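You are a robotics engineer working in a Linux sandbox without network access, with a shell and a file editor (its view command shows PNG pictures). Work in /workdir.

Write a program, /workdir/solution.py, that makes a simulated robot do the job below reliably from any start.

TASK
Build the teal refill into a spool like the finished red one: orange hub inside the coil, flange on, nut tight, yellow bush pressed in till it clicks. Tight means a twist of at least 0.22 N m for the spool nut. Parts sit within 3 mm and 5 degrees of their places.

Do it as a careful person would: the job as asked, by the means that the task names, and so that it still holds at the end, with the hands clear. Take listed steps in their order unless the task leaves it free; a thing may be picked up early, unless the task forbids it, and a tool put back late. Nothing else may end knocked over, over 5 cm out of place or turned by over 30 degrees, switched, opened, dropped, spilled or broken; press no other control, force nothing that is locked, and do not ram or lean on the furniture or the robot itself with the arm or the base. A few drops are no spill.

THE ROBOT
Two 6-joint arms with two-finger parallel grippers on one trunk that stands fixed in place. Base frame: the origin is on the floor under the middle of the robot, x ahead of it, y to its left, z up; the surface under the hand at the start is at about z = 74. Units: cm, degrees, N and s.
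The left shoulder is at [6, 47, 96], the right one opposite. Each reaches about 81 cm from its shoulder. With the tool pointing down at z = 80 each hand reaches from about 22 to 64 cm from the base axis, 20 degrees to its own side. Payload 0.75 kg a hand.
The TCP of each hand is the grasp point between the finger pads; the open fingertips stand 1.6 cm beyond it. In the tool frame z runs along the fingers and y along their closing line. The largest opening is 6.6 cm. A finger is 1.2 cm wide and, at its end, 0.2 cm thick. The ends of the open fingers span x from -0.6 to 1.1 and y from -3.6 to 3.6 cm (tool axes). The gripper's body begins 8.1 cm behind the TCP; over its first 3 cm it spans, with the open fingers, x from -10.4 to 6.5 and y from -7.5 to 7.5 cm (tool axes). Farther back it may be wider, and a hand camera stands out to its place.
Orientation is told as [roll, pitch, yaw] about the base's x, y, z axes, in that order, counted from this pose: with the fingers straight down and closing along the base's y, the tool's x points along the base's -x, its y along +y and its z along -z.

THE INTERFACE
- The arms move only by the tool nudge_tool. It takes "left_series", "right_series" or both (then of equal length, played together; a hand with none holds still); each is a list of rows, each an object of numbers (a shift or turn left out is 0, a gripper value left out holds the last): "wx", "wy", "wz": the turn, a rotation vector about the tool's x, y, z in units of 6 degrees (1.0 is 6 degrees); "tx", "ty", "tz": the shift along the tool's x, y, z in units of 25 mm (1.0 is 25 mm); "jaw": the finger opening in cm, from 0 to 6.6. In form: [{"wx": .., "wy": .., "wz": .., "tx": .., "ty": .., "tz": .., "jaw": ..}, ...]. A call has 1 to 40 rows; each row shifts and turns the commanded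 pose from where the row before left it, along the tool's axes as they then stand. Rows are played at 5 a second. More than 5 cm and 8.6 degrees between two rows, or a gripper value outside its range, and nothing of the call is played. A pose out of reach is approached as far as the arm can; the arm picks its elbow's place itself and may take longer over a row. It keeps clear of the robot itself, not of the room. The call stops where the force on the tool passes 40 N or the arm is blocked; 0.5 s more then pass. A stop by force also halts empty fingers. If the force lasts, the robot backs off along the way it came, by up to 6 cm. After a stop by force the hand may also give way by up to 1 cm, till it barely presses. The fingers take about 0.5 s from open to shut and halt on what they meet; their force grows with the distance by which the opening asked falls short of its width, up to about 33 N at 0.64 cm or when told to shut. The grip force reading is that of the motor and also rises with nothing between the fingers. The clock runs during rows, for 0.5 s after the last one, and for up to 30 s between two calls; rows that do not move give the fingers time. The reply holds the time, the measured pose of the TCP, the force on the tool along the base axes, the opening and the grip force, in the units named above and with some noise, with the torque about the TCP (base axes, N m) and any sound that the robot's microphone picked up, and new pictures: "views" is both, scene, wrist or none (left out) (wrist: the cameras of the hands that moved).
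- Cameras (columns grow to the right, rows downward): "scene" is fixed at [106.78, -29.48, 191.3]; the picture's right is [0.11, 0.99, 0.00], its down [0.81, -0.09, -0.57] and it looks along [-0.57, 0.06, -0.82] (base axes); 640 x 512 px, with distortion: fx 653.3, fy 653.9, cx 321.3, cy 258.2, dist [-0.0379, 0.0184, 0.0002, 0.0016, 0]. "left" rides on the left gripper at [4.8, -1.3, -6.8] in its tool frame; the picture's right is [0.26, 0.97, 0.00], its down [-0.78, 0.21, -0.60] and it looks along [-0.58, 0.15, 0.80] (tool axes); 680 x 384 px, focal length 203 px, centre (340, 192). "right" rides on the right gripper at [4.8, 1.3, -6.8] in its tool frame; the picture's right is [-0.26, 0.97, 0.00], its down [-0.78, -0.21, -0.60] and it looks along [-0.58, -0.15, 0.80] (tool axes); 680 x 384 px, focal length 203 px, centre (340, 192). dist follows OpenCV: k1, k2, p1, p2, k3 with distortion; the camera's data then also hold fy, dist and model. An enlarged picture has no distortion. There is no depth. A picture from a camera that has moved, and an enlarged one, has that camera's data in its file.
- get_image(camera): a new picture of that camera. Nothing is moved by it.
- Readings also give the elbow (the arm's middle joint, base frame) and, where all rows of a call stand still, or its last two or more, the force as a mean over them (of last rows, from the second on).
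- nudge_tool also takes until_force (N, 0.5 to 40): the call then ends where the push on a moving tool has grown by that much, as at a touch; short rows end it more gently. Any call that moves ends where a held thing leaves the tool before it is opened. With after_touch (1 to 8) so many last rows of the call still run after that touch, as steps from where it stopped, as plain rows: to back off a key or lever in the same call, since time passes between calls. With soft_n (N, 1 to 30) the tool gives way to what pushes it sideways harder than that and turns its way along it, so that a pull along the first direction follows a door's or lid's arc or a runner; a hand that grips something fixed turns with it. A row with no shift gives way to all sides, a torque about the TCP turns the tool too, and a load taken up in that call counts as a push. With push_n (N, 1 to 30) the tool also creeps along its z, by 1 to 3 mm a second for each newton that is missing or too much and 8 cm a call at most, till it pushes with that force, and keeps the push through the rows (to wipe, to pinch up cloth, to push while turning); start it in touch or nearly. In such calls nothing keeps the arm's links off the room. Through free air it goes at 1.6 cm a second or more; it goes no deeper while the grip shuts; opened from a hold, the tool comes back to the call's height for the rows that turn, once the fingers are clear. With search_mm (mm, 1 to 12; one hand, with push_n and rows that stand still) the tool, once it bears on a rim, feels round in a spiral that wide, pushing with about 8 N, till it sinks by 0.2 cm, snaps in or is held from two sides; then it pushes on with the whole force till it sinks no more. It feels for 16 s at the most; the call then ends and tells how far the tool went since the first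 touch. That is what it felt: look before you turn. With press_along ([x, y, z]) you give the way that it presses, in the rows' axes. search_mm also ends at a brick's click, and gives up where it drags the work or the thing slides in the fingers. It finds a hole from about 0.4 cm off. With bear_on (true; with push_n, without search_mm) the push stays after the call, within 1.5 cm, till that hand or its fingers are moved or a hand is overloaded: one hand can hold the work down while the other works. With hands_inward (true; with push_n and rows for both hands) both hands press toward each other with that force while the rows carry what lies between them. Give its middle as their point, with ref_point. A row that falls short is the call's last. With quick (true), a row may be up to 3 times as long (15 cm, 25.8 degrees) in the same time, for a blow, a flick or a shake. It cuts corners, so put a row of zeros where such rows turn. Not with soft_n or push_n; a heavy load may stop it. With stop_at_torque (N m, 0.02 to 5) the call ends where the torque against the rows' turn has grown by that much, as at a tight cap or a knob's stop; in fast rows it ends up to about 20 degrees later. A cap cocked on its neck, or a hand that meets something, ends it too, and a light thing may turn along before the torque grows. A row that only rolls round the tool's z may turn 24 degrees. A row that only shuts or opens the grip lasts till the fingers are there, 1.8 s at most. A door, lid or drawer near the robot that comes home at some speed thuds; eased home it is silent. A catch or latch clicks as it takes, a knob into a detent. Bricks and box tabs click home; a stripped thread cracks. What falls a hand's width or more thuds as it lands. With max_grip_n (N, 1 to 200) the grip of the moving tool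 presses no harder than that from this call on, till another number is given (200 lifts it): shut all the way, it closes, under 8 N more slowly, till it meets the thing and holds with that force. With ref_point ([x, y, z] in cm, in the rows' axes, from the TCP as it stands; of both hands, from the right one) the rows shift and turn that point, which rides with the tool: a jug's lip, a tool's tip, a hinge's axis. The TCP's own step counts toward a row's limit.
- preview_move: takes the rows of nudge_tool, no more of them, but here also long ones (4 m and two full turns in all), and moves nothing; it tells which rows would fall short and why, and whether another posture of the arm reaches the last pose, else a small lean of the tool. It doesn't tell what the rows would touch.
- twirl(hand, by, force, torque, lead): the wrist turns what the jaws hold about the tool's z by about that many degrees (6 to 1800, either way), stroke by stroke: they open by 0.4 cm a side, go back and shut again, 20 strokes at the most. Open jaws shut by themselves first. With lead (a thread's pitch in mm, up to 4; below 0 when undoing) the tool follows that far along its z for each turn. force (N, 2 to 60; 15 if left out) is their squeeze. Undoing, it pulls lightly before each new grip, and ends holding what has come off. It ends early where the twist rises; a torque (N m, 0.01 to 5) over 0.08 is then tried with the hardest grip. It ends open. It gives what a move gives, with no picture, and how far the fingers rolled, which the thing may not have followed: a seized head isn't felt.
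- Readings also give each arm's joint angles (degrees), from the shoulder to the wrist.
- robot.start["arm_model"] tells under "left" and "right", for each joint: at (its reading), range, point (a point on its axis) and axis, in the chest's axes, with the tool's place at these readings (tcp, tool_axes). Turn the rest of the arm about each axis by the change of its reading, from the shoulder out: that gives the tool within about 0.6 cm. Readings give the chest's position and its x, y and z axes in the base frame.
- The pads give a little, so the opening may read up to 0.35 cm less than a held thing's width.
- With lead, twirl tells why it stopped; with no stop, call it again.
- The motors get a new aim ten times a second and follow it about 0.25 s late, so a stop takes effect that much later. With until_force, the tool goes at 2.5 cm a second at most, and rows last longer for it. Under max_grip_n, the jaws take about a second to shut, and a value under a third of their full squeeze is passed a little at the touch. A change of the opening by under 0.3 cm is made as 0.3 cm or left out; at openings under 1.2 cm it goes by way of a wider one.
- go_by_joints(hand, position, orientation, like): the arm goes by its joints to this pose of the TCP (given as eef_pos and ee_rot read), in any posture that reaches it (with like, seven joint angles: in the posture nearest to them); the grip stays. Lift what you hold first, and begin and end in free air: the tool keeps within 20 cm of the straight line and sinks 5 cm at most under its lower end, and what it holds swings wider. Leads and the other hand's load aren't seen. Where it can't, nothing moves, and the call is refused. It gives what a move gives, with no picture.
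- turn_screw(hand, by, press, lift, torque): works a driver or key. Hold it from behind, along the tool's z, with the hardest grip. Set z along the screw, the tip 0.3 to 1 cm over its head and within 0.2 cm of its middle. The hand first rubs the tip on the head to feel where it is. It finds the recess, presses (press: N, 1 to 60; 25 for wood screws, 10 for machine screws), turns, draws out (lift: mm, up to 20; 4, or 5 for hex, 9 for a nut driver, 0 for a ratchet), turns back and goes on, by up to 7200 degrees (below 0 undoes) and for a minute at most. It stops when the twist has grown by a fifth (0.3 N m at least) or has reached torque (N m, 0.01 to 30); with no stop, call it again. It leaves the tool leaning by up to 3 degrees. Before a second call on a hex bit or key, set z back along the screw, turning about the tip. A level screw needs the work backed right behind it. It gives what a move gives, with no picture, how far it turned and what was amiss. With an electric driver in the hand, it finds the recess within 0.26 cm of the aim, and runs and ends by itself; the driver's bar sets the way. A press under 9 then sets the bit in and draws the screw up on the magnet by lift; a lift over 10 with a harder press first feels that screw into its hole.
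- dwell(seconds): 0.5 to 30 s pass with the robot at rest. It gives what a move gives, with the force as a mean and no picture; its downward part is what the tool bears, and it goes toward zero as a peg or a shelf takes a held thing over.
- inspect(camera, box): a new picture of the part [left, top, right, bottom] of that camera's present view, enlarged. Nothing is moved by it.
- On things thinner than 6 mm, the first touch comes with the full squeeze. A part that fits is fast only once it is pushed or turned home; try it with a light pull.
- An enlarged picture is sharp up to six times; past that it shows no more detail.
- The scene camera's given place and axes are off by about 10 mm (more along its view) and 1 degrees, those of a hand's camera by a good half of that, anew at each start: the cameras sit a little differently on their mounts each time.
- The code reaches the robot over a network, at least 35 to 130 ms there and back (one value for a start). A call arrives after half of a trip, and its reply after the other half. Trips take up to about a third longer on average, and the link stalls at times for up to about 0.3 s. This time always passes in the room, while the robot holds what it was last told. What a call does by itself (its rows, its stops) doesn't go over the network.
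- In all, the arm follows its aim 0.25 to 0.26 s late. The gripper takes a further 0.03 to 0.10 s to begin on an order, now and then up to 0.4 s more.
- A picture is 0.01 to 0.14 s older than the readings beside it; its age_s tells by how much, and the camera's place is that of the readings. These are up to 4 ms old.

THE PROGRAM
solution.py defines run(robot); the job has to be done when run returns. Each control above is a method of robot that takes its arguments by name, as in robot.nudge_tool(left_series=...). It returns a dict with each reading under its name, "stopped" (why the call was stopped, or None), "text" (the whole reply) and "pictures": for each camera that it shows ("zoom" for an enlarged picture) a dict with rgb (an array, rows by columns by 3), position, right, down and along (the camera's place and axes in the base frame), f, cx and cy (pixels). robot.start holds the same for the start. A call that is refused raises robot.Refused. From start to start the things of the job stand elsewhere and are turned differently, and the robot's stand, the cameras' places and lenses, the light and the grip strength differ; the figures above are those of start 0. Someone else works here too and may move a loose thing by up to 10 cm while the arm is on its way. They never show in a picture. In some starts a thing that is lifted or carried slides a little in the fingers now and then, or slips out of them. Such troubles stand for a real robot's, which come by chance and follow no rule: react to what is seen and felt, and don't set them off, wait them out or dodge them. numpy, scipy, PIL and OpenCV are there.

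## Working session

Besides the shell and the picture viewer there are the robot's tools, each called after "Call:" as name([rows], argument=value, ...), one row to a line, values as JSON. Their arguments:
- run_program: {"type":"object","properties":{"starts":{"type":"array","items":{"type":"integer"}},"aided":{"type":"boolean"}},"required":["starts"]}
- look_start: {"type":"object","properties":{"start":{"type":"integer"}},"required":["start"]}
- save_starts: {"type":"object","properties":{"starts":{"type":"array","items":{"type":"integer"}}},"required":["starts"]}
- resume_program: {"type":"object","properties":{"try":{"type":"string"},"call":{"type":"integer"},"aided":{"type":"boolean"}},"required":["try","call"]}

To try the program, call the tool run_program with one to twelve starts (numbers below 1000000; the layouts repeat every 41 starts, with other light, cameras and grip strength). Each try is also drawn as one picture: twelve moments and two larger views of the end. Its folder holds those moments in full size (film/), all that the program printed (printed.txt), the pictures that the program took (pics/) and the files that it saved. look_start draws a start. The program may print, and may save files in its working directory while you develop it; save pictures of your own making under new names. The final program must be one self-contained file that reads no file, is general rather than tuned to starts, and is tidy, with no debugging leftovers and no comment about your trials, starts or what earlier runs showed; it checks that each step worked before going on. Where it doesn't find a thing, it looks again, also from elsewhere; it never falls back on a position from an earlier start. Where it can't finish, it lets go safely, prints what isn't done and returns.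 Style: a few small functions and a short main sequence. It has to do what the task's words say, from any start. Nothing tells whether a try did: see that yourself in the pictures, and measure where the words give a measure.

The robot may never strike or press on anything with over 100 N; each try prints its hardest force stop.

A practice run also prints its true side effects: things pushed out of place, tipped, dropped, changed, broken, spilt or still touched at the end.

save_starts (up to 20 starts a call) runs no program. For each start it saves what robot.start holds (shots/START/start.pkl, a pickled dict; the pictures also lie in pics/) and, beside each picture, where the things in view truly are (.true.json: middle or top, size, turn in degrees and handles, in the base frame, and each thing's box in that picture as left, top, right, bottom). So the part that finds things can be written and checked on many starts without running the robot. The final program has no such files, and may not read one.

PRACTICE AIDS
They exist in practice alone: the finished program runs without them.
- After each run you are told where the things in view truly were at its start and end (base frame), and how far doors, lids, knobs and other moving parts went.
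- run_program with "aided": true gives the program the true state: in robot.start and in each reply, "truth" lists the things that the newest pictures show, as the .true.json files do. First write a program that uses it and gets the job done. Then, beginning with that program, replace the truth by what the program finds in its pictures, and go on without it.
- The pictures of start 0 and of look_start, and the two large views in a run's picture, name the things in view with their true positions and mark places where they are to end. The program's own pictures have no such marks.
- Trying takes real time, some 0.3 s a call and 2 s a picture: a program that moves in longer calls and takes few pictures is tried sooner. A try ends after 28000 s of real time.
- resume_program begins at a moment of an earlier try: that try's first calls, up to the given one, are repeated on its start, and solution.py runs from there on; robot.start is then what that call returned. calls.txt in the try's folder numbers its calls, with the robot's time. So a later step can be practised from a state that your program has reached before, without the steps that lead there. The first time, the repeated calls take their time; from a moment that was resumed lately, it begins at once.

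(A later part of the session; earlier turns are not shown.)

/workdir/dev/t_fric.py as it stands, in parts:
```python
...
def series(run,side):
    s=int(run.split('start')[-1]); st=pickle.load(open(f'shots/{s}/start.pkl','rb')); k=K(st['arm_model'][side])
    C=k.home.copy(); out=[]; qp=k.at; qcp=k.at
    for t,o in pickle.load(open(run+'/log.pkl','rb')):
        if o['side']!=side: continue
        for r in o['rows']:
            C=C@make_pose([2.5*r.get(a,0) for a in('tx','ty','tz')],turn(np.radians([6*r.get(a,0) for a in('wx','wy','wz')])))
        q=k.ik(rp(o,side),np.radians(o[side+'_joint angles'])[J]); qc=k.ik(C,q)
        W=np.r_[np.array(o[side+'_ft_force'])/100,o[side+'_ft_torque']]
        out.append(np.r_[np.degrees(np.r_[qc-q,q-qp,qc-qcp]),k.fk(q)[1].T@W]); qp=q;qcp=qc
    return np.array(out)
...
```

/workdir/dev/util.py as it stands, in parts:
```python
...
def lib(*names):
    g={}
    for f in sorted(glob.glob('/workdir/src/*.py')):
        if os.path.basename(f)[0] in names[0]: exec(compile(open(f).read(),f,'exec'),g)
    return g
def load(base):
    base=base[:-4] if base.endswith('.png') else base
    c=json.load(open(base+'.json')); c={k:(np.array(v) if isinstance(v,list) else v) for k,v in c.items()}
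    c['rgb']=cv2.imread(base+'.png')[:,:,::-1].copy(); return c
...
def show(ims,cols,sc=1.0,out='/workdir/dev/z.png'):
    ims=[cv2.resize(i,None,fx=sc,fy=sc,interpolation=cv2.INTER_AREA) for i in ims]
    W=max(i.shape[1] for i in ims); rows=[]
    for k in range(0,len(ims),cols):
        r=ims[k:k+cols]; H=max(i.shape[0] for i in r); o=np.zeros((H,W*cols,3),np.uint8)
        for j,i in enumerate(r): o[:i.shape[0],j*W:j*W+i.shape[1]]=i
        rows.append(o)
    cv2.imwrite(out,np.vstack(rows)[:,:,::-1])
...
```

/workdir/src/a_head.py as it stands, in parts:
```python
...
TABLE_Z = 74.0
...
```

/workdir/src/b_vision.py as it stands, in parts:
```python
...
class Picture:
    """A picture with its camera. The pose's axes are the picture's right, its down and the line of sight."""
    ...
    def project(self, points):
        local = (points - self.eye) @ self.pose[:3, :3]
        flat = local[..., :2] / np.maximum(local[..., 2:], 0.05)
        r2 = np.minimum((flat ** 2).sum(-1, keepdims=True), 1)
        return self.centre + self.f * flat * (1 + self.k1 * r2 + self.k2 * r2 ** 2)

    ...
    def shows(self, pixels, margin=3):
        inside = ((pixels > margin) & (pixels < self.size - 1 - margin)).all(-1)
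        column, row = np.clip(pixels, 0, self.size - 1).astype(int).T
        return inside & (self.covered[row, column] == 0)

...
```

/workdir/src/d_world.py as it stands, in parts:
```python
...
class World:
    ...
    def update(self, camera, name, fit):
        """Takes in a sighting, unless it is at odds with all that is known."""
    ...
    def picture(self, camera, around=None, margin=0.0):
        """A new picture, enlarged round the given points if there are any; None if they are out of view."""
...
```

```bash
cd /workdir && cat src/c_arm.py src/d_world.py
```

```text
# ---------------------------------------------------------------- arms

JOINTS = [0, 1, 3, 4, 5, 6]
FRICTION_LAG = np.radians([0.11, 0.62, 0.36, 0.08, 0.13, 0.2])
WRIST_REACH = 58.3


class Arm:
    """One arm. Its poses are the true ones: the readings with the estimated joint offsets."""

    def __init__(self, robot, side):
        self.robot, self.side = robot, side
        model, chest = robot.start["arm_model"][side], np.array(robot.start["chest position"])
        self.at, self.limits = np.radians(model["at"])[JOINTS], np.radians(model["range"])[JOINTS]
        self.points, self.axes = np.array(model["point"])[JOINTS] + chest, unit(np.array(model["axis"])[JOINTS])
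        self.home = make_pose(model["tcp"] + chest, Rotation.from_matrix(np.transpose(model["tool_axes"])).as_matrix())
        self.shoulder = self.points[1]
        self.offsets, self.heading, self.travelled = np.zeros(6), np.zeros(6), 0.0
        self.joints = self.at
        self.read(robot.start)

    def forward(self, joints):
        """The tool's pose and Jacobian."""
        chain, points, axes = np.eye(4), [], []
        for point, axis, rotation in zip(self.points, self.axes, turn(self.axes * (joints - self.at)[:, None])):
            points.append(apply(chain, point))
            axes.append(chain[:3, :3] @ axis)
            chain = chain @ make_pose(point - rotation @ point, rotation)
        pose = chain @ self.home
        return pose, np.c_[np.cross(axes, pose[:3, 3] - np.array(points)), axes].T

    def inverse(self, goal, joints):
        """The joint angles for a pose, or for the nearest one that the arm reaches."""
        scale = np.repeat([1.0, 20.0], 3)
        for _ in range(40):
            pose, jacobian = self.forward(joints)
            jacobian, miss = scale[:, None] * jacobian, scale * difference(goal, pose)
            if norm(miss) < 1e-3:
                break
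            step = np.linalg.solve(jacobian.T @ jacobian + 0.3 * np.eye(6), jacobian.T @ miss)
            joints = np.clip(joints + step / max(1, np.abs(step).max() / 0.3), *self.limits.T)
        return joints

    def read(self, reply):
        self.reply = reply
        rotation = Rotation.from_euler("xyz", reply[self.side + "_ee_rot"], degrees=True).as_matrix() @ TOOL_DOWN
        before = self.joints
        self.joints = self.inverse(make_pose(reply[self.side + "_eef_pos"], rotation),
                                   np.radians(reply[self.side + "_joint angles"])[JOINTS])
        self.travelled += np.abs(self.joints - before).sum()
        self.gap, self.force = reply[self.side + "_finger_gap"], np.array(reply[self.side + "_ft_force"])
        return reply

    @property
    def pose(self):
        return self.forward(self.joints + self.offsets)[0]

    def stretch(self, pose):
        """How far the wrist is from the shoulder at this pose of the tool."""
        return norm(apply(pose, [0, 0, -20]) - self.shoulder)

    def play(self, rows, **options):
        for first in range(0, len(rows), 40):
            self.read(self.robot.nudge_tool(**{self.side + "_series": rows[first:first + 40]}, **options))
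            if self.reply["stopped"]:
                self.heading = np.zeros(6)
                break
        return self.reply

    def jaw(self, opening, **options):
        return self.play([{"jaw": float(opening)}, {}, {}], **options)

    def step(self, change, speed=2.0, **options):
        """Turns the joints by so much, with the tool on a straight line, making up for their friction."""
        heading = np.where(np.abs(change) > 2e-4, np.sign(change), self.heading)
        start, taut, end = (self.forward(self.joints + lag)[0] for lag in (
            self.heading * FRICTION_LAG, heading * FRICTION_LAG, heading * FRICTION_LAG + change))
        way = difference(end, taut)
        count = int(np.ceil(max(norm(way[:3]) / speed, np.degrees(norm(way[3:])) / 5.2, 0.1)))
        shares = np.arange(1, count + 1) / count
        if count > 3:
            shares = (1 - np.cos(np.pi * shares)) / 2
        path = [start, taut] + [make_pose(taut[:3, 3] + s * way[:3], turn(s * way[3:]) @ taut[:3, :3]) for s in shares]
        self.heading = heading
        return self.play([row(inv(a) @ b) for a, b in zip(path, path[1:])] + [{}], **options)

    def move(self, goal, speed=2.0, **options):
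        return self.step(self.inverse(goal, self.joints + self.offsets) - self.offsets - self.joints, speed, **options)

    def settle(self, goal, point, sideways=0.04, upward=0.2, tilt=0.7):
        """Trims the pose till a point (in the tool's frame) is where the goal has it, moving few joints."""
        weights = 1 / np.r_[sideways, sideways, upward, np.radians([tilt, tilt, 4])]
        for _ in range(7):
            pose, jacobian = self.forward(self.joints + self.offsets)
            jacobian[:3] += np.cross(jacobian[3:].T, pose[:3, :3] @ point).T
            jacobian = weights[:, None] * jacobian
            miss = weights * difference(goal @ make_pose(point), pose @ make_pose(point))
            if norm(miss) < 1.5:
                break
            self.step(min((self.trim(jacobian, miss, mask) for mask in range(1, 64)), key=lambda t: t[0])[1])

    def trim(self, jacobian, miss, mask):
        """The cost and the joint changes of a correction by the joints in the bit mask."""
        used = np.array([bool(mask >> k & 1) for k in range(6)])
        change = np.zeros(6)
        change[used] = np.linalg.lstsq(jacobian[:, used], miss, rcond=None)[0]
        doubt = used * (3e-4 + FRICTION_LAG * np.where(np.sign(change) == self.heading, 0.04, 0.15))
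        return norm(miss - jacobian @ change) ** 2 + norm(jacobian * doubt) ** 2, change


def row(motion):
    """A row of nudge_tool for a motion in the tool's frame."""
    values = np.r_[motion[:3, 3] / 2.5, Rotation.from_matrix(motion[:3, :3]).as_rotvec(degrees=True) / 6]
    return dict(zip(("tx", "ty", "tz", "wx", "wy", "wz"), values.tolist()))


# ---------------------------------------------------------------- where everything is

SIDES = ("left", "right")


def camera_mount(side):
    """Where a hand's camera is meant to sit in the tool's frame; it looks at the TCP."""
    sign = 1 if side == "right" else -1
    right, along = unit(np.array([-0.2557 * sign, 0.9668, 0])), unit(np.array([-0.5768, -0.1526 * sign, 0.8025]))
    return make_pose([4.77, 1.26 * sign, -6.78], np.c_[right, np.cross(along, right), along])


class World:
    """A Kalman filter over the arms' joint offsets, the cameras' mounts and the parts' poses.

    Each thing rides on a parent: a hand, the spool half or (None) the table.
    """

    def __init__(self, robot):
        self.robot = robot
        self.arms = {side: Arm(robot, side) for side in SIDES}
        names = [*SIDES, *(camera + " camera" for camera in (*SIDES, "scene")), *SHAPES]
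        self.block = {name: slice(6 * k, 6 * k + 6) for k, name in enumerate(names)}
        self.covariance = np.zeros((6 * len(names),) * 2)
        self.parent, self.local = {}, {}
        scene = Picture(robot.start["pictures"]["scene"])
        self.put("scene camera", None, scene.pose, (1, 1, 1.5), (1, 1, 1))
        for side in SIDES:
            self.loosen(side, np.radians([0.6, 1.3, 1.3, 1.5, 2.5, 2.5]))
            self.put(side + " camera", side, camera_mount(side), (0.5, 0.5, 0.8), (0.6, 0.6, 0.6))

    def loosen(self, name, sigma):
        self.covariance[self.block[name], self.block[name]] += np.diag(np.square(sigma))

    def put(self, name, parent, local, shift, degrees):
        """Sets a thing's pose on its parent anew, with how far it may be off."""
        self.parent[name], self.local[name] = parent, local
        self.covariance[self.block[name]] = self.covariance[:, self.block[name]] = 0
        self.loosen(name, np.r_[shift, np.radians(degrees)])

    def hand_over(self, name, parent, shift, tilt):
        """From now on the thing rides on another parent."""
        self.put(name, parent, inv(self.pose(parent)) @ self.pose(name), [shift] * 3, (tilt, tilt, 0))

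    def pose(self, name, error=None):
        if name is None:
            return np.eye(4)
        own = np.zeros(6) if error is None else error[self.block[name]]
        if name in SIDES:
            arm = self.arms[name]
            return arm.forward(arm.joints + arm.offsets + own)[0]
        return self.pose(self.parent[name], error) @ self.local[name] @ make_pose(own[:3], turn(own[3:]))

    def chain(self, name):
        return [] if name is None else [name] + self.chain(self.parent.get(name))

    def sensitivity(self, viewer, name):
        """How the thing's pose, as seen from the viewer, changes with each unknown."""
        here, pose = self.pose(viewer), self.pose(name)
        slopes = np.zeros((6, len(self.covariance)))
        for link in set(self.chain(viewer) + self.chain(name)):
            for k in range(self.block[link].start, self.block[link].stop):
                error = 1e-5 * (np.arange(len(self.covariance)) == k)
                seen = here @ inv(self.pose(viewer, error)) @ self.pose(name, error)
                slopes[:, k] = np.r_[seen[:3, 3] - pose[:3, 3], swing(pose[:3, 2], seen[:3, 2])] / 1e-5
        return slopes

    def doubt(self, viewer, name):
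        """The covariance of the thing's pose as seen from the viewer."""
        for side, arm in self.arms.items():
            self.loosen(side, np.radians([0.04, 0.08, 0.08, 0.15, 0.15, 0.15]) * np.sqrt(arm.travelled))
            arm.travelled = 0.0
        slopes = self.sensitivity(viewer, name)
        return slopes @ self.covariance @ slopes.T

    def update(self, camera, name, fit):
        """Takes in a sighting, unless it is at odds with all that is known."""
        viewer, pose = camera + " camera", self.pose(name)
        sight = fit.pose[:3, 3] - self.pose(viewer)[:3, 3]
        noise = fit.covariance + np.diag(np.r_[[0.015] * 3, np.radians([0.15] * 3)] ** 2)
        noise[:3, :3] += np.outer(sight, sight) * 0.003 ** 2
        miss = np.r_[fit.pose[:3, 3] - pose[:3, 3], swing(pose[:3, 2], fit.pose[:3, 2])]
        spread = self.doubt(viewer, name) + noise
        if miss @ np.linalg.solve(spread, miss) > 60:
            return False
        gain = self.covariance @ self.sensitivity(viewer, name).T @ inv(spread)
        self.covariance -= gain @ spread @ gain.T
        error = gain @ miss
        for side, arm in self.arms.items():
            arm.offsets = arm.offsets + error[self.block[side]]
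        for thing in self.local:
            own = error[self.block[thing]]
            self.local[thing] = self.local[thing] @ make_pose(own[:3], turn(own[3:]))
        if name == "nut":
            lobe = self.pose(name)[:3, :3].T @ fit.pose[:3, 0]
            self.local[name] = self.local[name] @ make_pose(rotation=turn(np.arctan2(lobe[1], lobe[0]) * UP))
        return True

    def picture(self, camera, around=None, margin=0.0):
        """A new picture, enlarged round the given points if there are any; None if they are out of view."""
        if around is None:
            data = self.robot.get_image(camera=camera)["pictures"][camera]
        else:
            box = self.box(camera, around, margin)
            if box is None:
                return None
            data = self.robot.inspect(camera=camera, box=box)["pictures"]["zoom"]
        if camera in SIDES:
            arm = self.arms[camera]
            arm.joints = arm.inverse(Picture.pose_of(data) @ inv(camera_mount(camera)), arm.joints)
        return Picture(data, self.pose(camera + " camera"))

    def box(self, camera, points, margin):
        whole = Picture(self.robot.start["pictures"][camera], self.pose(camera + " camera"))
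        pixels = whole.project(points)
        pixels = pixels[whole.shows(pixels, 0)]
        if len(pixels) < 10:
            return None
        pad = margin * whole.f / norm(points.mean(0) - whole.eye) + 3
        share = np.clip(((np.ptp(pixels, axis=0) + 2 * pad) / whole.size).max(), 1 / 7, 1)
        half = share * whole.size / 2
        middle = np.clip((pixels.min(0) + pixels.max(0)) / 2, half, whole.size - half)
        return np.round(np.r_[middle - half, middle + half]).astype(int).tolist()

    def cover_hands(self, picture, name):
        """Marks the fingers where they hide the part, and the grippers' bodies."""
        for side, arm in self.arms.items():
            if norm(arm.pose[:3, 3] - self.pose(name)[:3, 3]) < 60 and angle(
                    arm.pose[:3, 3] - picture.eye, picture.pose[:3, 2]) < 40:
                for sign in (-1, 1):
                    picture.cover(apply(arm.pose, Fingers(arm.gap).corners(sign, 6.5)))

    def search(self, camera, name, picture=None, wider=0.0):
        """Fits the part where it is expected in a new picture."""
        shape, viewer = SHAPES[name], camera + " camera"
        doubt = self.doubt(viewer, name)
        sight = unit(self.pose(name)[:3, 3] - self.pose(viewer)[:3, 3])
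        along = sight @ doubt[:3, :3] @ sight
        reach = 0.25 + wider + 2.5 * np.sqrt(max(np.trace(doubt[:3, :3]) - along, 0))
        if picture is None:
            points = shape.outline(apply(inv(self.pose(name)), self.pose(viewer)[:3, 3]))[0]
            picture = self.picture(camera, apply(self.pose(name), points), reach)
            if picture is None:
                return Fit(self.pose(name)), None
        picture.pose = self.pose(viewer)
        picture.covered[:] = 0
        self.cover_hands(picture, name)
        blockers = [(SHAPES[other], self.pose(other)) for other in SHAPES if other != name and other in self.local]
        tilt = 1 + 2 * np.degrees(np.sqrt(np.trace(doubt[3:, 3:])))
        return locate(picture, shape, self.pose(name), reach, 0.2 + wider + 2.5 * np.sqrt(along), tilt, blockers), picture

    def look(self, camera, name, picture=None):
        """Looks for a part where it is expected and takes in what is seen. Tells whether it was there."""
        fit, _ = self.search(camera, name, picture)
        return fit.share > 0.45 and fit.count > 35 and self.update(camera, name, fit)

    def calibrate_camera(self, side):
        """Finds the hand's camera on its mount from how it sees the fingers."""
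        arm = self.arms[side]
        fingers = Fingers(arm.gap)
        picture = self.picture(side, apply(arm.pose, fingers.outline(None)[0]), 1.2)
        fit = locate(picture, fingers, arm.pose, 1.6, 2.0, 1.0)
        return fit.share > 0.6 and self.update(side, side, fit)
```

```bash
cd /workdir && cat dev/build.sh dev/debug.py dev/exp1.py dev/main.py dev/util.py dev/mont.py; ls runs; ls shots/3 shots/3/pics
```

```text
#!/bin/bash
# build.sh "letters" extra files... -> solution.py
cd /workdir; L=$1; shift
cat src/[$L]_*.py "$@" > solution.py && python3 -m py_compile solution.py

# ---- development hooks
np.set_printoptions(suppress=True, precision=2, linewidth=200)
LOG = []; NPIC = [0]; NCALL = [0]; W = [None]
def note(*a):
    open("log.txt", "a").write("[%d] " % NCALL[0] + " ".join(str(x) for x in a) + "\n")
class Spy:
    def __init__(s, r): s.r = r; s.start = r.start; s.Refused = r.Refused; s.truth = {}; s.take(r.start)
    def take(s, o):
        for t in o.get("truth") or []: s.truth[t["name"].split()[-1]] = t
    def __getattr__(s, n):
        f = getattr(s.r, n)
        def g(**k):
            o = f(**k); NCALL[0] += n != "preview_move"; s.take(o)
            if n not in ("inspect", "get_image", "preview_move"):
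                side = k.get("hand") or ("left" if "left_series" in k else "right")
                extra = [l for l in o["text"].split("\n") if not l.startswith(("clock", "left_", "right_", "chest", "left joints", "right joints"))]
                opts = {a: b for a, b in k.items() if "series" not in a}
                open("calls.log", "a").write("[%d] t%.1f %s %s n%d %s p%s r%s F%s T%s gap %s gf %s\n" % (NCALL[0], o["clock"], n[:5], side[0], len(k.get(side + "_series", [])), opts or "", o[side+"_eef_pos"], o[side+"_ee_rot"], o[side+"_ft_force"], o[side+"_ft_torque"], o[side+"_finger_gap"], o[side+"_finger_force"]))
                if extra or o["stopped"]: note("  !!", n, opts, o["stopped"], extra)
            return o
        return g
def tl(P): return np.degrees(swing(UP, P[:3, 2]))[:2]
def tru(name):
    t = W[0].robot.truth.get(name)
    return "" if not t else "TRUE %s foot %s tilt %s yaw %s" % (t["centre"], t["foot_top_z"][0], t["tilt"], t["yaw"])
_locate = locate
def locate(picture, shape, pose, reach, depth, tilt, blockers=()):
    fit = _locate(picture, shape, pose, reach, depth, tilt, blockers)
    name = ([k for k, v in SHAPES.items() if v is shape] or ["other"])[0]
    im = picture.rgb[:, :, ::-1].copy(); im[picture.covered > 0] = im[picture.covered > 0] // 2 + np.uint8([40, 0, 0])
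    for P, col in ((pose, (0, 0, 255)), (fit.pose, (0, 255, 0))):
        for u, v in visible_outline(picture, shape, P, blockers)[1]: cv2.circle(im, (int(u*16), int(v*16)), 14, col, -1, cv2.LINE_AA, 4)
    cv2.putText(im, "%s %.2f %d b%.2f" % (name, fit.share, fit.count, fit.bore), (5, 45), 0, 0.9, (255, 0, 255), 2)
    NPIC[0] += 1; cv2.imwrite("fit%03d.jpg" % NPIC[0], im)
    note("   fit%03d %s %s sh%.2f n%d b%.2f reach%.1f d%s tilt%s" % (NPIC[0], "scene" if picture.size[1] > 400 else "wrist", name, fit.share, fit.count, fit.bore, reach, fit.pose[:3, 3] - pose[:3, 3], tl(fit.pose)))
    return fit
_update = World.update
def update(self, camera, name, fit):
    W[0] = self; ok = _update(self, camera, name, fit)
    if not ok: note("      REJECTED", camera, name)
    elif name in SHAPES and TRUTH_LOG: note("      ->", name, apply(self.pose(name), [0, 0, SHAPES[name].height / 2]), tl(self.pose(name)), tru(name))
    return ok
World.update = update
TRUTH_LOG = True
_settle = Arm.settle
def settle(self, goal, point, *a, **k):
    n = NCALL[0]; e0 = difference(goal @ make_pose(point), self.pose @ make_pose(point)); _settle(self, goal, point, *a, **k)
    e = difference(goal @ make_pose(point), self.pose @ make_pose(point))
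    note("   settle %d: %s -> %s %s" % (NCALL[0] - n, e0[:3], e[:3], np.degrees(e[3:]).round(1)))
Arm.settle = settle

TIP = np.array([0.33, 0, 1.6])
def tool_rot(azimuth, lean=0, roll=0):
    return Rotation.from_euler("xyz", [roll, -lean, azimuth], degrees=True).as_matrix() @ TOOL_DOWN
def azimuth(arm, p): return np.degrees(np.arctan2(p[1] - arm.shoulder[1], p[0] - arm.shoulder[0]))
def at_tip(p, R, tip=TIP): return make_pose(np.asarray(p) - R @ tip, R)
def setup(robot):
    robot = Spy(robot); w = World(robot); W[0] = w
    for side, y in (("left", 35), ("right", -45)):
        arm = w.arms[side]; p = np.array([32, y, 98.]); arm.move(make_pose(p, tool_rot(azimuth(arm, p))), 3)
        note("calib", side, w.calibrate_camera(side), (inv(camera_mount(side)) @ w.local[side + " camera"])[:3, 3])
    for n in SHAPES:
        t = robot.truth[n]
        w.put(n, None, make_pose([t["centre"][0] + .3, t["centre"][1] - .3, t["foot_top_z"][0]]), (1, 1, 0.05), (0.1, 0.1, 0))
    for n in SHAPES: w.look("scene", n)
    return w
DEPTH = dict(coil=2.6, hub=3.45, flange=0.75, nut=0.4, bush=1.35, half=5.5)
OPEN = dict(coil=5.2, hub=5.2, flange=6.6, nut=6.4, bush=4.5, half=4.5)
def grasp_pose(w, arm, name, lean=0, roll=0, depth=None):
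    p = w.pose(name)[:3, 3] + (depth or DEPTH[name]) * UP; a = azimuth(arm, p)
    if name == "coil":
        s = 1 if arm.side == "right" else -1
        p = p + s * 4.45 * np.array([np.sin(np.radians(a)), -np.cos(np.radians(a)), 0]); roll = s * roll
    if name == "nut":
        lobe = np.degrees(np.arctan2(w.pose(name)[1, 0], w.pose(name)[0, 0])); a += (lobe - a + 22.5) % 45 - 22.5
        return at_tip(p, tool_rot(a, lean, roll), np.array([0.1, 0, 1.6]))
    return at_tip(p, tool_rot(a, lean, roll))
def pick(w, arm, name, **k):
    note("PICK", name)
    arm.jaw(OPEN[name]); g = lambda: grasp_pose(w, arm, name, **k)
    arm.move(raised(g(), 11), 2.5); w.look(arm.side, name)
    arm.move(raised(g(), 3)); arm.settle(raised(g(), 3), TIP, .1, .3, 1); w.look(arm.side, name)
    arm.move(g(), 1); arm.settle(g(), TIP, .08, .1, .8); w.look(arm.side, name)
    arm.jaw(0); note("gap", arm.gap)
    w.hand_over(name, arm.side, .2, 3); w.look(arm.side, name); note("in hand", w.local[name][:3, 3], w.local[name][:3, 2])
def lift(w, arm, name, h):
    arm.move(raised(arm.pose, h), 1.2); w.hand_over(name, arm.side, .3, 4); w.loosen(arm.side, np.radians([.05, .2, .2, .4, .4, .1]))
    w.look(arm.side, name); w.look("scene", name); note("lifted", arm.gap, w.local[name][:3, 3], w.local[name][:3, 2])
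def run(robot):
    w = setup(robot); arm = w.arms["right"]
    for name in ("hub", "flange", "nut", "bush"):
        pick(w, arm, name); home = arm.pose; lift(w, arm, name, 12)
        # show the underside to the scene camera
        up = arm.pose; eye = w.pose("scene camera")[:3, 3]
        p = np.array([48, -28, 102.]); d = unit(eye - p); a = np.degrees(np.arctan2(d[1], d[0]))
        arm.move(make_pose(p, tool_rot(a, 80)))
        c = apply(w.pose(name), [0, 0, 0]); rng = np.random.default_rng(0)
        w.picture("scene", c + unit(rng.normal(size=(40, 3))) * min(SHAPES[name].radius, 3), 0.5)
        arm.move(up); arm.move(raised(home, 2)); arm.settle(raised(home, 2), TIP); arm.move(home, 0.6); arm.jaw(OPEN[name])
        w.hand_over(name, None, .3, 3); arm.move(raised(home, 11))
    pick(w, arm, "coil", roll=10); lift(w, arm, "coil", 3); lift(w, arm, "coil", 3)
    arm.move(raised(arm.pose, -6), 1); arm.jaw(5.2); arm.move(raised(arm.pose, 8))
import json,pickle,glob,os,sys,time,cv2,numpy as np
np.set_printoptions(suppress=True,linewidth=200,precision=2)
def lib(*names):
    g={}
    for f in sorted(glob.glob('/workdir/src/*.py')):
        if os.path.basename(f)[0] in names[0]: exec(compile(open(f).read(),f,'exec'),g)
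    return g
def load(base):
    base=base[:-4] if base.endswith('.png') else base
    c=json.load(open(base+'.json')); c={k:(np.array(v) if isinstance(v,list) else v) for k,v in c.items()}
    c['rgb']=cv2.imread(base+'.png')[:,:,::-1].copy(); return c
def dots(im,uv,col=(0,255,0),r=10):
    for u,v in uv: cv2.circle(im,(int(u*16),int(v*16)),r,col,-1,cv2.LINE_AA,4)
def show(ims,cols,sc=1.0,out='/workdir/dev/z.png'):
    ims=[cv2.resize(i,None,fx=sc,fy=sc,interpolation=cv2.INTER_AREA) for i in ims]
    W=max(i.shape[1] for i in ims); rows=[]
    for k in range(0,len(ims),cols):
        r=ims[k:k+cols]; H=max(i.shape[0] for i in r); o=np.zeros((H,W*cols,3),np.uint8)
        for j,i in enumerate(r): o[:i.shape[0],j*W:j*W+i.shape[1]]=i
        rows.append(o)
    cv2.imwrite(out,np.vstack(rows)[:,:,::-1])
def true_things(log0):
    return {t['name'].split()[-1]:t for t in log0}
import sys,cv2,numpy as np,os
# mont.py cols scale files...
cols=int(sys.argv[1]); sc=float(sys.argv[2]); ims=[]
for f in sys.argv[3:]:
    im=cv2.imread(f); im=cv2.resize(im,None,fx=sc,fy=sc,interpolation=cv2.INTER_AREA)
    cv2.putText(im,os.path.basename(f)[:-4],(3,14),0,0.45,(0,0,255),1,cv2.LINE_AA); ims.append(im)
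W=max(i.shape[1] for i in ims); rows=[]
for k in range(0,len(ims),cols):
    r=ims[k:k+cols]; H=max(i.shape[0] for i in r); o=np.zeros((H,W*cols,3),np.uint8)
    for j,i in enumerate(r): o[:i.shape[0],j*W:j*W+i.shape[1]]=i
    rows.append(o)
cv2.imwrite('/workdir/dev/z.png',np.vstack(rows))
002_start12
003_start12
004_start12
005_start12
005_start8
006_start12
006_start8
007_start3
shots/3:
pics
start.pkl

shots/3/pics:
000_left.json
000_left.png
000_left.true.json
000_right.json
000_right.png
000_right.true.json
000_scene.json
000_scene.png
000_scene.true.json
```

```bash
cd /workdir && ls runs/007_start3 | head -80 && tail -40 runs/007_start3/log.txt && python3 -c "
import json
for t in json.load(open('shots/3/pics/000_scene.true.json')): print(t)
" 2>&1 | cut -c1-600
```

```text
calls.log
calls.txt
film
film.png
fit001.jpg
fit002.jpg
fit003.jpg
fit004.jpg
fit005.jpg
fit006.jpg
fit007.jpg
fit008.jpg
fit009.jpg
fit010.jpg
fit011.jpg
fit012.jpg
fit013.jpg
fit014.jpg
fit015.jpg
fit016.jpg
fit017.jpg
fit018.jpg
fit019.jpg
fit020.jpg
fit021.jpg
fit022.jpg
fit023.jpg
fit024.jpg
fit025.jpg
fit026.jpg
fit027.jpg
fit028.jpg
fit029.jpg
fit030.jpg
fit031.jpg
fit032.jpg
fit033.jpg
fit034.jpg
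fit035.jpg
fit036.jpg
fit037.jpg
fit038.jpg
fit039.jpg
fit040.jpg
log.txt
pics
printed.txt
solution.py
[66]       -> nut [35.18 -3.   86.59] [0.12 0.08] TRUE [34.8, -2.8, 86.6] foot 85.9 tilt 1 yaw -89.0
[66] lifted 4.45 [ 0.08 -0.01  1.91] [ 0.    0.01 -1.  ]
[67]   !! nudge_tool {} None ["right hand out of reach, approached as far as the arm can: row 13 (row 13: the arm can't take that pose from this posture; short by 2.2 cm and 6.0 degrees)"]
[71]    settle 1: [ 0.16 -0.23 -0.15] -> [-0.02  0.01  0.16] [0.3 0.4 0.3]
[74] PICK bush
[77]    fit027 wrist bush sh0.97 n138 b1.00 reach1.7 d[-0.08  0.1  -0.03] tilt[0.32 0.22]
[77]       -> bush [29.95 -3.02 75.51] [0.01 0.01] TRUE [29.6, -2.9, 75.5] foot 74.5 tilt 0 yaw -89.0
[79]    settle 1: [-0.17 -0.06 -0.55] -> [-0.07  0.02 -0.01] [-0.3  0.  -0. ]
[80]    fit028 wrist bush sh0.95 n136 b0.96 reach0.5 d[-0.06 -0.03  0.02] tilt[0.05 0.1 ]
[80]       -> bush [29.92 -3.01 75.51] [0.01 0.02] TRUE [29.6, -2.9, 75.5] foot 74.5 tilt 0 yaw -89.0
[81]    settle 0: [-0.02  0.07 -0.03] -> [-0.02  0.07 -0.03] [ 0.2 -0.4  0.2]
[82]    fit029 wrist bush sh0.91 n130 b0.89 reach0.4 d[-0.01 -0.    0.04] tilt[0.01 0.1 ]
[82]       -> bush [29.93 -3.01 75.51] [0.01 0.03] TRUE [29.6, -2.9, 75.5] foot 74.5 tilt 0 yaw -89.0
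[83] gap 2.29
[84]    fit030 wrist bush sh0.96 n108 b0.91 reach1.0 d[ 0.04 -0.06  0.02] tilt[-0.44 -0.24]
[84]       -> bush [29.96 -3.07 75.52] [-0.44 -0.23] TRUE [29.6, -2.9, 75.5] foot 74.5 tilt 0 yaw -89.0
[84] in hand [ 0.34 -0.02  2.9 ] [-0.    0.01 -1.  ]
[86]    fit031 wrist bush sh0.99 n111 b1.00 reach1.3 d[ 0.    0.01 -0.01] tilt[-0.74  0.16]
[86]       -> bush [29.93 -3.18 87.15] [-0.74  0.16] TRUE [29.5, -3.0, 87.2] foot 86.2 tilt 1 yaw -90.0
[87]    fit032 scene bush sh0.90 n44 b0.50 reach0.9 d[0.21 0.06 0.27] tilt[-0.11  0.04]
[87]       -> bush [29.97 -3.14 87.26] [-0.46  0.06] TRUE [29.5, -3.0, 87.2] foot 86.2 tilt 1 yaw -90.0
[87] lifted 2.29 [ 0.33 -0.02  2.91] [ 0.  0. -1.]
[90]   !! nudge_tool {} None ["right hand out of reach, approached as far as the arm can: row 8 (row 8: the arm can't take that pose from this posture; short by 0.8 cm and 2.0 degrees)"]
[94]    settle 3: [-0.49  0.   -0.45] -> [ 0.    0.02 -0.04] [ 0.7 -0.1  0. ]
[97] PICK coil
[100]    fit033 wrist coil sh0.75 n200 b1.00 reach1.7 d[ 0.12 -0.12 -0.05] tilt[ 0.2  -0.32]
[100]       -> coil [ 44.36 -19.69  75.81] [-0.02  0.11] TRUE [44.0, -19.5, 75.8] foot 74.0 tilt 0 yaw 41.0
[104]    settle 3: [-0.14 -0.08  0.59] -> [ 0.05 -0.    0.02] [0.2 0.3 0.3]
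[105]    fit034 wrist coil sh0.17 n34 b0.21 reach0.5 d[-0.27 -0.54 -0.32] tilt[-0.53 -1.89]
[108]    settle 2: [-0.11 -0.18 -0.45] -> [0.03 0.05 0.06] [ 0.  -0.2 -0.8]
[109]    fit035 wrist coil sh0.21 n38 b0.25 reach0.6 d[-0.44 -0.06 -0.24] tilt[ 0.26 -1.33]
[110] gap 0.0
[111]    fit036 wrist coil sh0.21 n39 b0.13 reach1.0 d[-0.48  0.16 -0.39] tilt[ 1.95 -1.94]
[111] in hand [0.31 3.97 4.98] [ 0.    0.17 -0.98]
[113]    fit037 wrist coil sh0.23 n43 b0.16 reach1.3 d[-1.09 -0.29 -1.12] tilt[ 0.45 -0.27]
[114]    fit038 scene coil sh0.18 n49 b0.30 reach1.5 d[0.51 1.07 1.12] tilt[0.83 1.13]
[114] lifted 0.0 [0.31 3.97 4.98] [ 0.    0.17 -0.98]
[116]    fit039 wrist coil sh0.22 n40 b0.23 reach1.3 d[-1.29 -0.12  0.99] tilt[-0.35 -1.22]
[117]    fit040 scene coil sh0.30 n81 b0.29 reach1.6 d[-0.05  1.03  1.03] tilt[1.72 0.56]
[117] lifted 0.0 [0.31 3.97 4.98] [ 0.    0.17 -0.98]
time_s
things
```

View /workdir/start0/pics/000_scene.png

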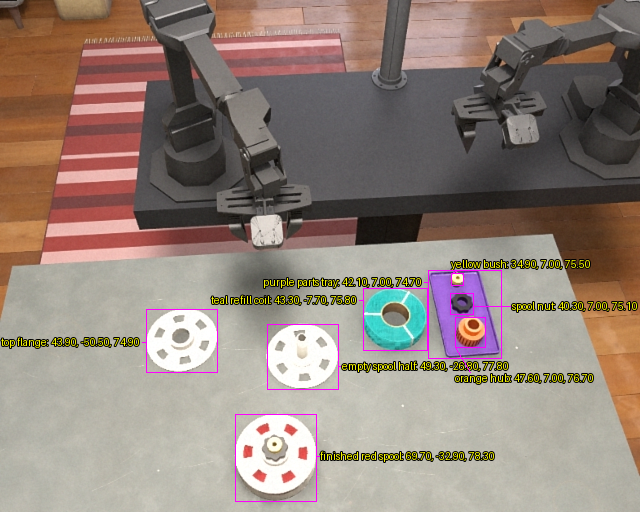

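```bash
cd /workdir && cat > dev/t_crop.py <<'EOF'
import sys; sys.path.insert(0,'/workdir/dev')
from util import *
g=lib('ab'); globals().update(g)
ims=[]
for s in range(20):
    d=pickle.load(open(f'shots/{s}/start.pkl','rb'))['pictures']['scene']; P=Picture(d)
    xs=np.arange(12,88,0.25); ys=np.arange(-80,45,0.25)
    G=np.stack(np.meshgrid(xs,ys,[75.0],indexing='ij'),-1)[:,:,0]
    uv=P.project(G).astype(np.float32); im=cv2.remap(P.rgb,uv[...,0],uv[...,1],cv2.INTER_LINEAR)
    for sy in (47,-47): cv2.circle(im,(int((sy+80)*4),int((6-12)*4)),57*4,(255,0,0),1)
    cv2.putText(im,str(s),(3,20),0,0.7,(255,255,0),2); ims.append(im)
show(ims,4,0.9)
T=json.load(open('shots/3/pics/000_scene.true.json'))['things']
for t in T: print(t)
EOF
python3 dev/t_crop.py | cut -c1-400
```

```text
{'name': 'empty spool half', 'centre': [37.0, -37.8, 77.8], 'size': [14.0, 14.0, 7.6], 'yaw': 178.0, 'tilt': 0, 'foot_top_z': [74.0, 81.6], 'box': [226, 290, 298, 351]}
{'name': 'teal refill coil', 'centre': [44.0, -19.5, 75.8], 'size': [12.4, 12.4, 3.6], 'yaw': 41.0, 'tilt': 0, 'foot_top_z': [74.0, 77.6], 'box': [301, 338, 374, 410]}
{'name': 'orange hub', 'centre': [42.3, -2.5, 76.7], 'size': [5.2, 5.2, 4.6], 'yaw': -89.0, 'tilt': 0, 'foot_top_z': [74.4, 79.0], 'box': [421, 375, 456, 415]}
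{'name': 'top flange', 'centre': [38.6, -61.7, 74.9], 'size': [14.0, 14.0, 1.7], 'yaw': -115.0, 'tilt': 0, 'foot_top_z': [74.0, 75.7], 'box': [120, 272, 190, 321]}
{'name': 'spool nut', 'centre': [35.0, -2.7, 75.1], 'size': [4.6, 4.6, 1.4], 'yaw': -89.0, 'tilt': 0, 'foot_top_z': [74.4, 75.8], 'box': [433, 353, 461, 379]}
{'name': 'yellow bush', 'centre': [29.6, -2.9, 75.5], 'size': [2.5, 2.5, 2.0], 'yaw': -89.0, 'tilt': 0, 'foot_top_z': [74.5, 76.5], 'box': [446, 333, 461, 347]}
{'name': 'purple parts tray', 'centre': [36.8, -2.7, 74.7], 'size': [11.0, 20.0, 1.5], 'yaw': -89.0, 'tilt': 0, 'foot_top_z': [74.0, 75.5], 'box': [399, 327, 485, 433]}
```

View /workdir/dev/z.png

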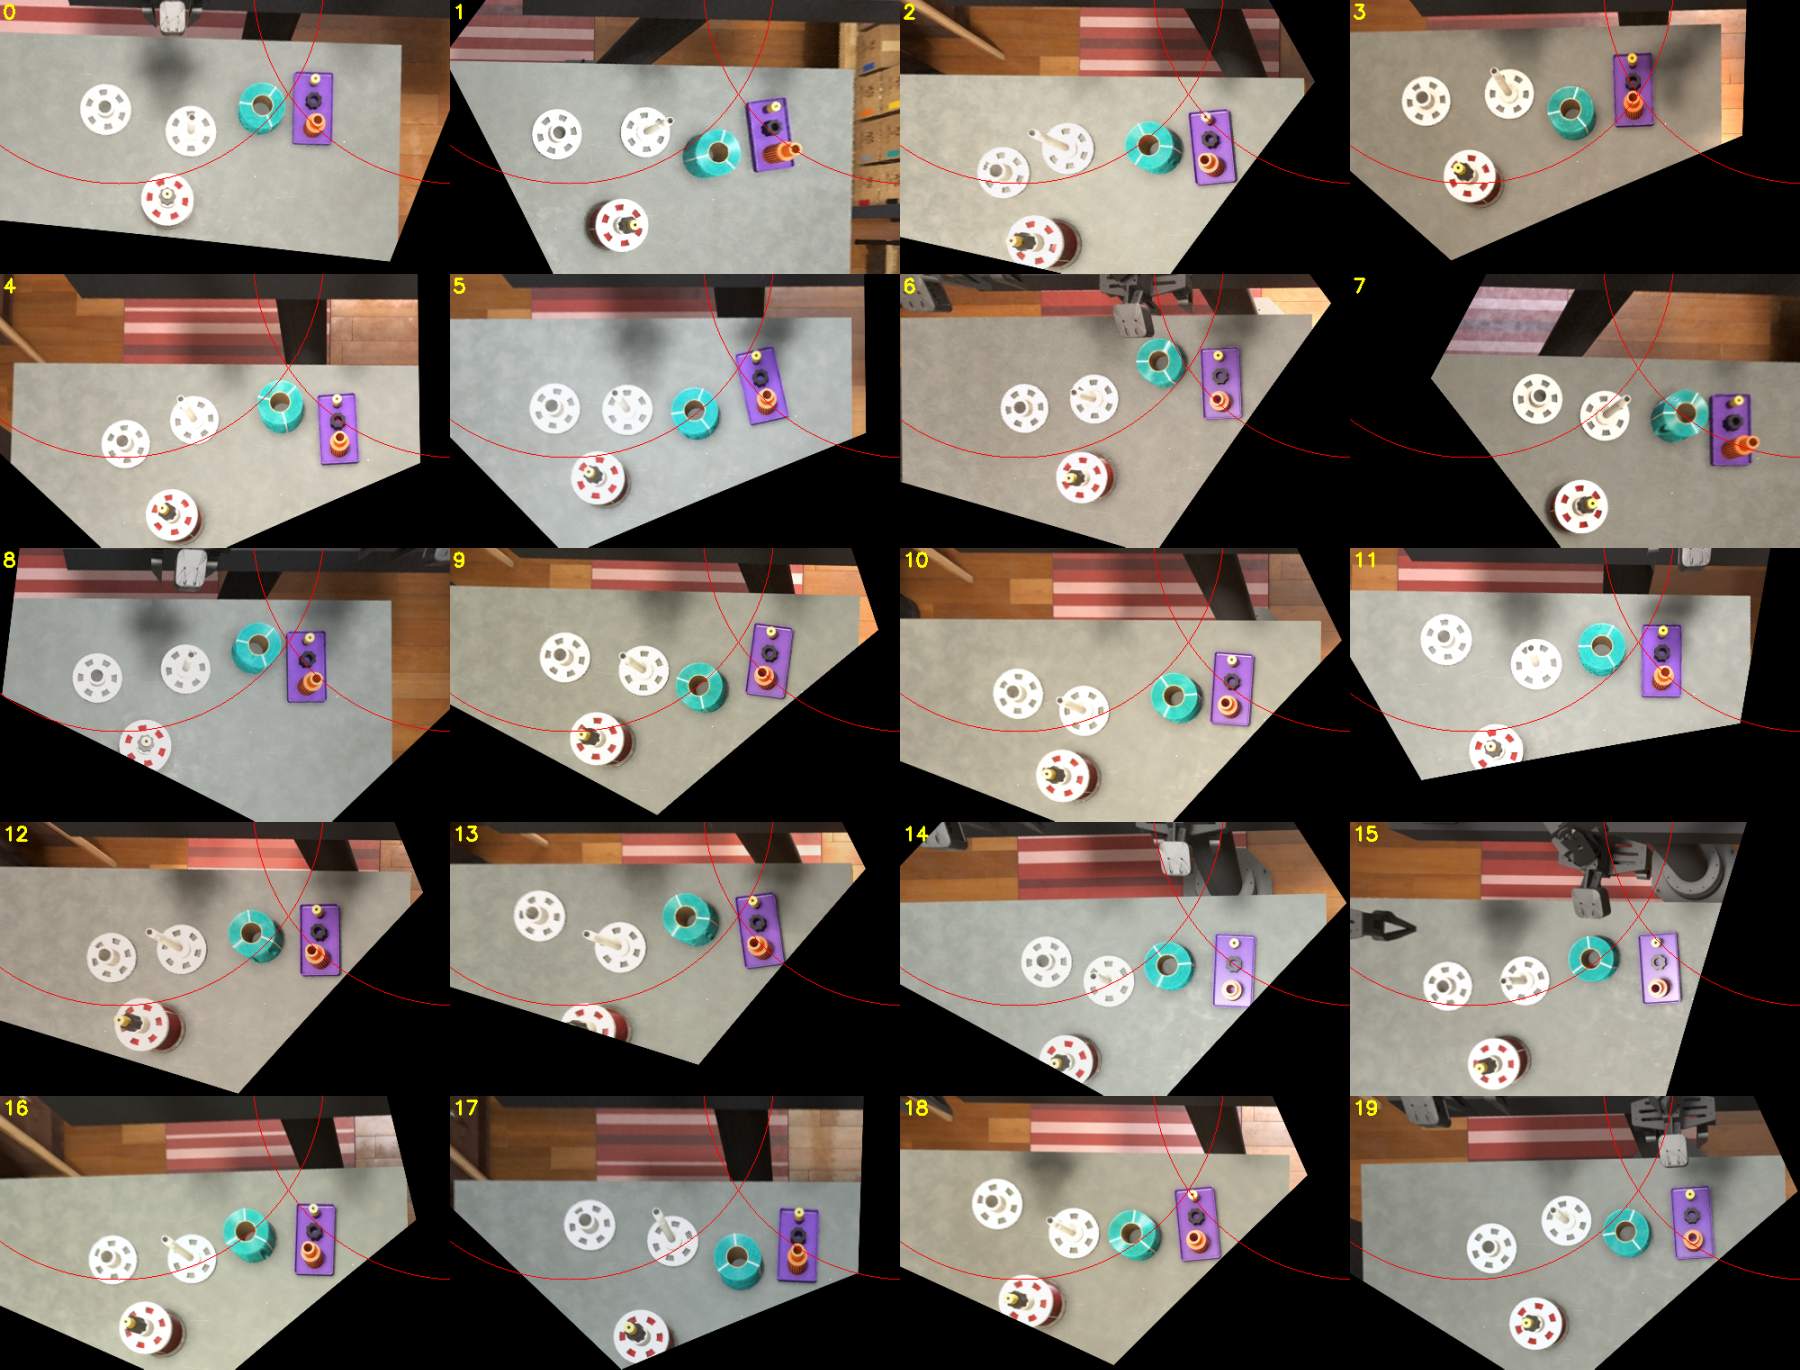

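```bash
cd /workdir
cat > src/e_survey.py <<'EOF'


# ---------------------------------------------------------------- finding things by their colours

CELL = 0.25
GRID = np.stack(np.meshgrid(np.arange(14, 92, CELL), np.arange(-86, 50, CELL), indexing="ij"), -1)

# What stands out from its surroundings: the level above the table, the colour's weights, inner and outer radius.
MARKS = {
    "half": (0.4, (0.3, 0.3, 0.4), 5.7, 7.0),
    "flange": (0.4, (0.3, 0.3, 0.4), 5.7, 7.0),
    "coil": (3.6, (-1, 0.6, 0.4), 3.0, 6.2),
    "hub": (3.2, (1, 0, -1), 0, 2.6),
    "nut": (1.6, (-0.3, -0.2, -0.5), 1.1, 2.2),
    "bush": (2.3, (0, 1, -0.8), 0, 1.25),
}


class Survey:
    """A whole picture seen from above: where the table is bare, and where the finished spool stands."""

    def __init__(self, picture):
        self.picture = picture
        tone, shown = self.from_above(0)
        bright, tint = tone.mean(2), tone - tone.mean(2, keepdims=True)
        grey = shown & (norm(tint, axis=2) < 20) & (bright > 110)
        self.bare = (shown & (norm(tint - np.median(tint[grey], axis=0), axis=2) < 10)
                     & (bright > 0.65 * np.median(bright[grey])))
        _, labels = cv2.connectedComponents(cv2.erode(self.bare.astype(np.uint8), np.ones((9, 9))))
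        hull = cv2.convexHull(np.argwhere(labels == 1 + np.bincount(labels.ravel())[1:].argmax())[:, ::-1])
        self.table = cv2.dilate(cv2.fillConvexPoly(np.zeros(bright.shape, np.uint8), hull, 1), np.ones((9, 9))) > 0
        self.bare &= self.table
        tone = self.from_above(4.4)[0]
        red = np.clip(tone[..., 0] - tone[..., 1] - 2 * np.abs(tone[..., 1] - tone[..., 2]), 0, 40)
        score = np.minimum(ring_mean(red, 3.8, 5.4), ring_mean(tone.min(2) - np.median(bright[grey]), 5.7, 7))
        score *= self.table
        self.finished = GRID.reshape(-1, 2)[score.argmax()] if score.max() > 4 else None
        self.debug = score.max()

    def from_above(self, height):
        pixels = self.picture.project(np.dstack([GRID, np.full(GRID.shape[:2], TABLE_Z + height)])).astype(np.float32)
        return (cv2.remap(self.picture.tone, pixels[..., 0], pixels[..., 1], cv2.INTER_LINEAR,
                          borderMode=cv2.BORDER_REPLICATE), self.picture.shows(pixels, 0).T)

    def places(self, name, count=4):
        """The likeliest places of a part, the best first."""
        height, colour, inner, outer = MARKS[name]
        shade = self.from_above(height)[0] @ np.float32(colour)
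        around = [ring_mean(shade, outer + 0.4, outer + 1.4, sector) for sector in range(6)]
        score = (ring_mean(shade, inner, outer) - np.sort(around, axis=0)[3:5].mean(0)) * self.table
        if self.finished is not None:
            eye = self.picture.eye
            for level in (2, 4.4, 8):
                seen = eye[:2] + (self.finished - eye[:2]) * (eye[2] - TABLE_Z - height) / (eye[2] - TABLE_Z - level)
                score[norm(GRID - seen, axis=2) < 6] = 0
        places = []
        for _ in range(count):
            places.append(GRID.reshape(-1, 2)[score.argmax()])
            self.debug = [*(self.debug if len(places) > 1 else []), round(float(score.max()))]
            score[norm(GRID - places[-1], axis=2) < max(outer, 2.5)] = 0
        return places


def ring_mean(image, inner, outer, sector=None):
    """The mean over a ring, or over a sixth of it, round each cell."""
    y, x = np.mgrid[-40:41, -40:41] * CELL
    ring = (np.hypot(x, y) >= inner) & (np.hypot(x, y) <= outer)
    if sector is not None:
        ring &= np.floor(np.arctan2(y, x) / np.pi * 3) % 6 == sector
    return cv2.filter2D(image.astype(np.float32), -1, (ring / ring.sum()).astype(np.float32))
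EOF
cat > dev/t_surv.py <<'EOF'
import sys; sys.path.insert(0,'/workdir/dev')
from util import *
g=lib('abe'); globals().update(g)
ims=[]
for s in range(20):
    d=pickle.load(open(f'shots/{s}/start.pkl','rb'))['pictures']['scene']; P=Picture(d)
    T={t['name'].split()[-1]:t for t in json.load(open(f'shots/{s}/pics/000_scene.true.json'))['things']}
    t0=time.time(); S=Survey(P); out=f"{s:2d} fin {S.debug:.0f} {None if S.finished is None else norm(S.finished-T['spool']['centre'][:2]).round(1) if 'spool' in T else 'x'}"
    for n in MARKS:
        pl=S.places(n); dd=[norm(p-T[n]['centre'][:2]) for p in pl]; k=int(np.argmin(dd))
        out+=f" | {n} #{k} {dd[k]:.1f} {S.debug[:3]}"
    print(out, round(time.time()-t0,1))
    im=(S.from_above(0)[0]**2/256).clip(0,255).astype(np.uint8); im[~S.table]//=3; im[S.bare]=im[S.bare]//2+np.uint8([0,70,0]); ims.append(im)
show(ims,5,0.6)
EOF
python3 dev/t_surv.py
```

```text
Traceback (most recent call last):
  File "/workdir/dev/t_surv.py", line 8, in <module>
    t0=time.time(); S=Survey(P); out=f"{s:2d} fin {S.debug:.0f} {None if S.finished is None else norm(S.finished-T['spool']['centre'][:2]).round(1) if 'spool' in T else 'x'}"
                      ~~~~~~^^^
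  File "/workdir/src/e_survey.py", line 24, in __init__
    tone, shown = self.from_above(0)
                  ~~~~~~~~~~~~~~~^^^
  File "/workdir/src/e_survey.py", line 43, in from_above
    borderMode=cv2.BORDER_REPLICATE), self.picture.shows(pixels, 0).T)
                                      ~~~~~~~~~~~~~~~~~~^^^^^^^^^^^
  File "/workdir/src/b_vision.py", line 126, in shows
    return inside & (self.covered[row, column] == 0)
           ~~~~~~~^~~~~~~~~~~~~~~~~~~~~~~~~~~~~~~~~~
ValueError: operands could not be broadcast together with shapes (312,544) (544,312) 
```

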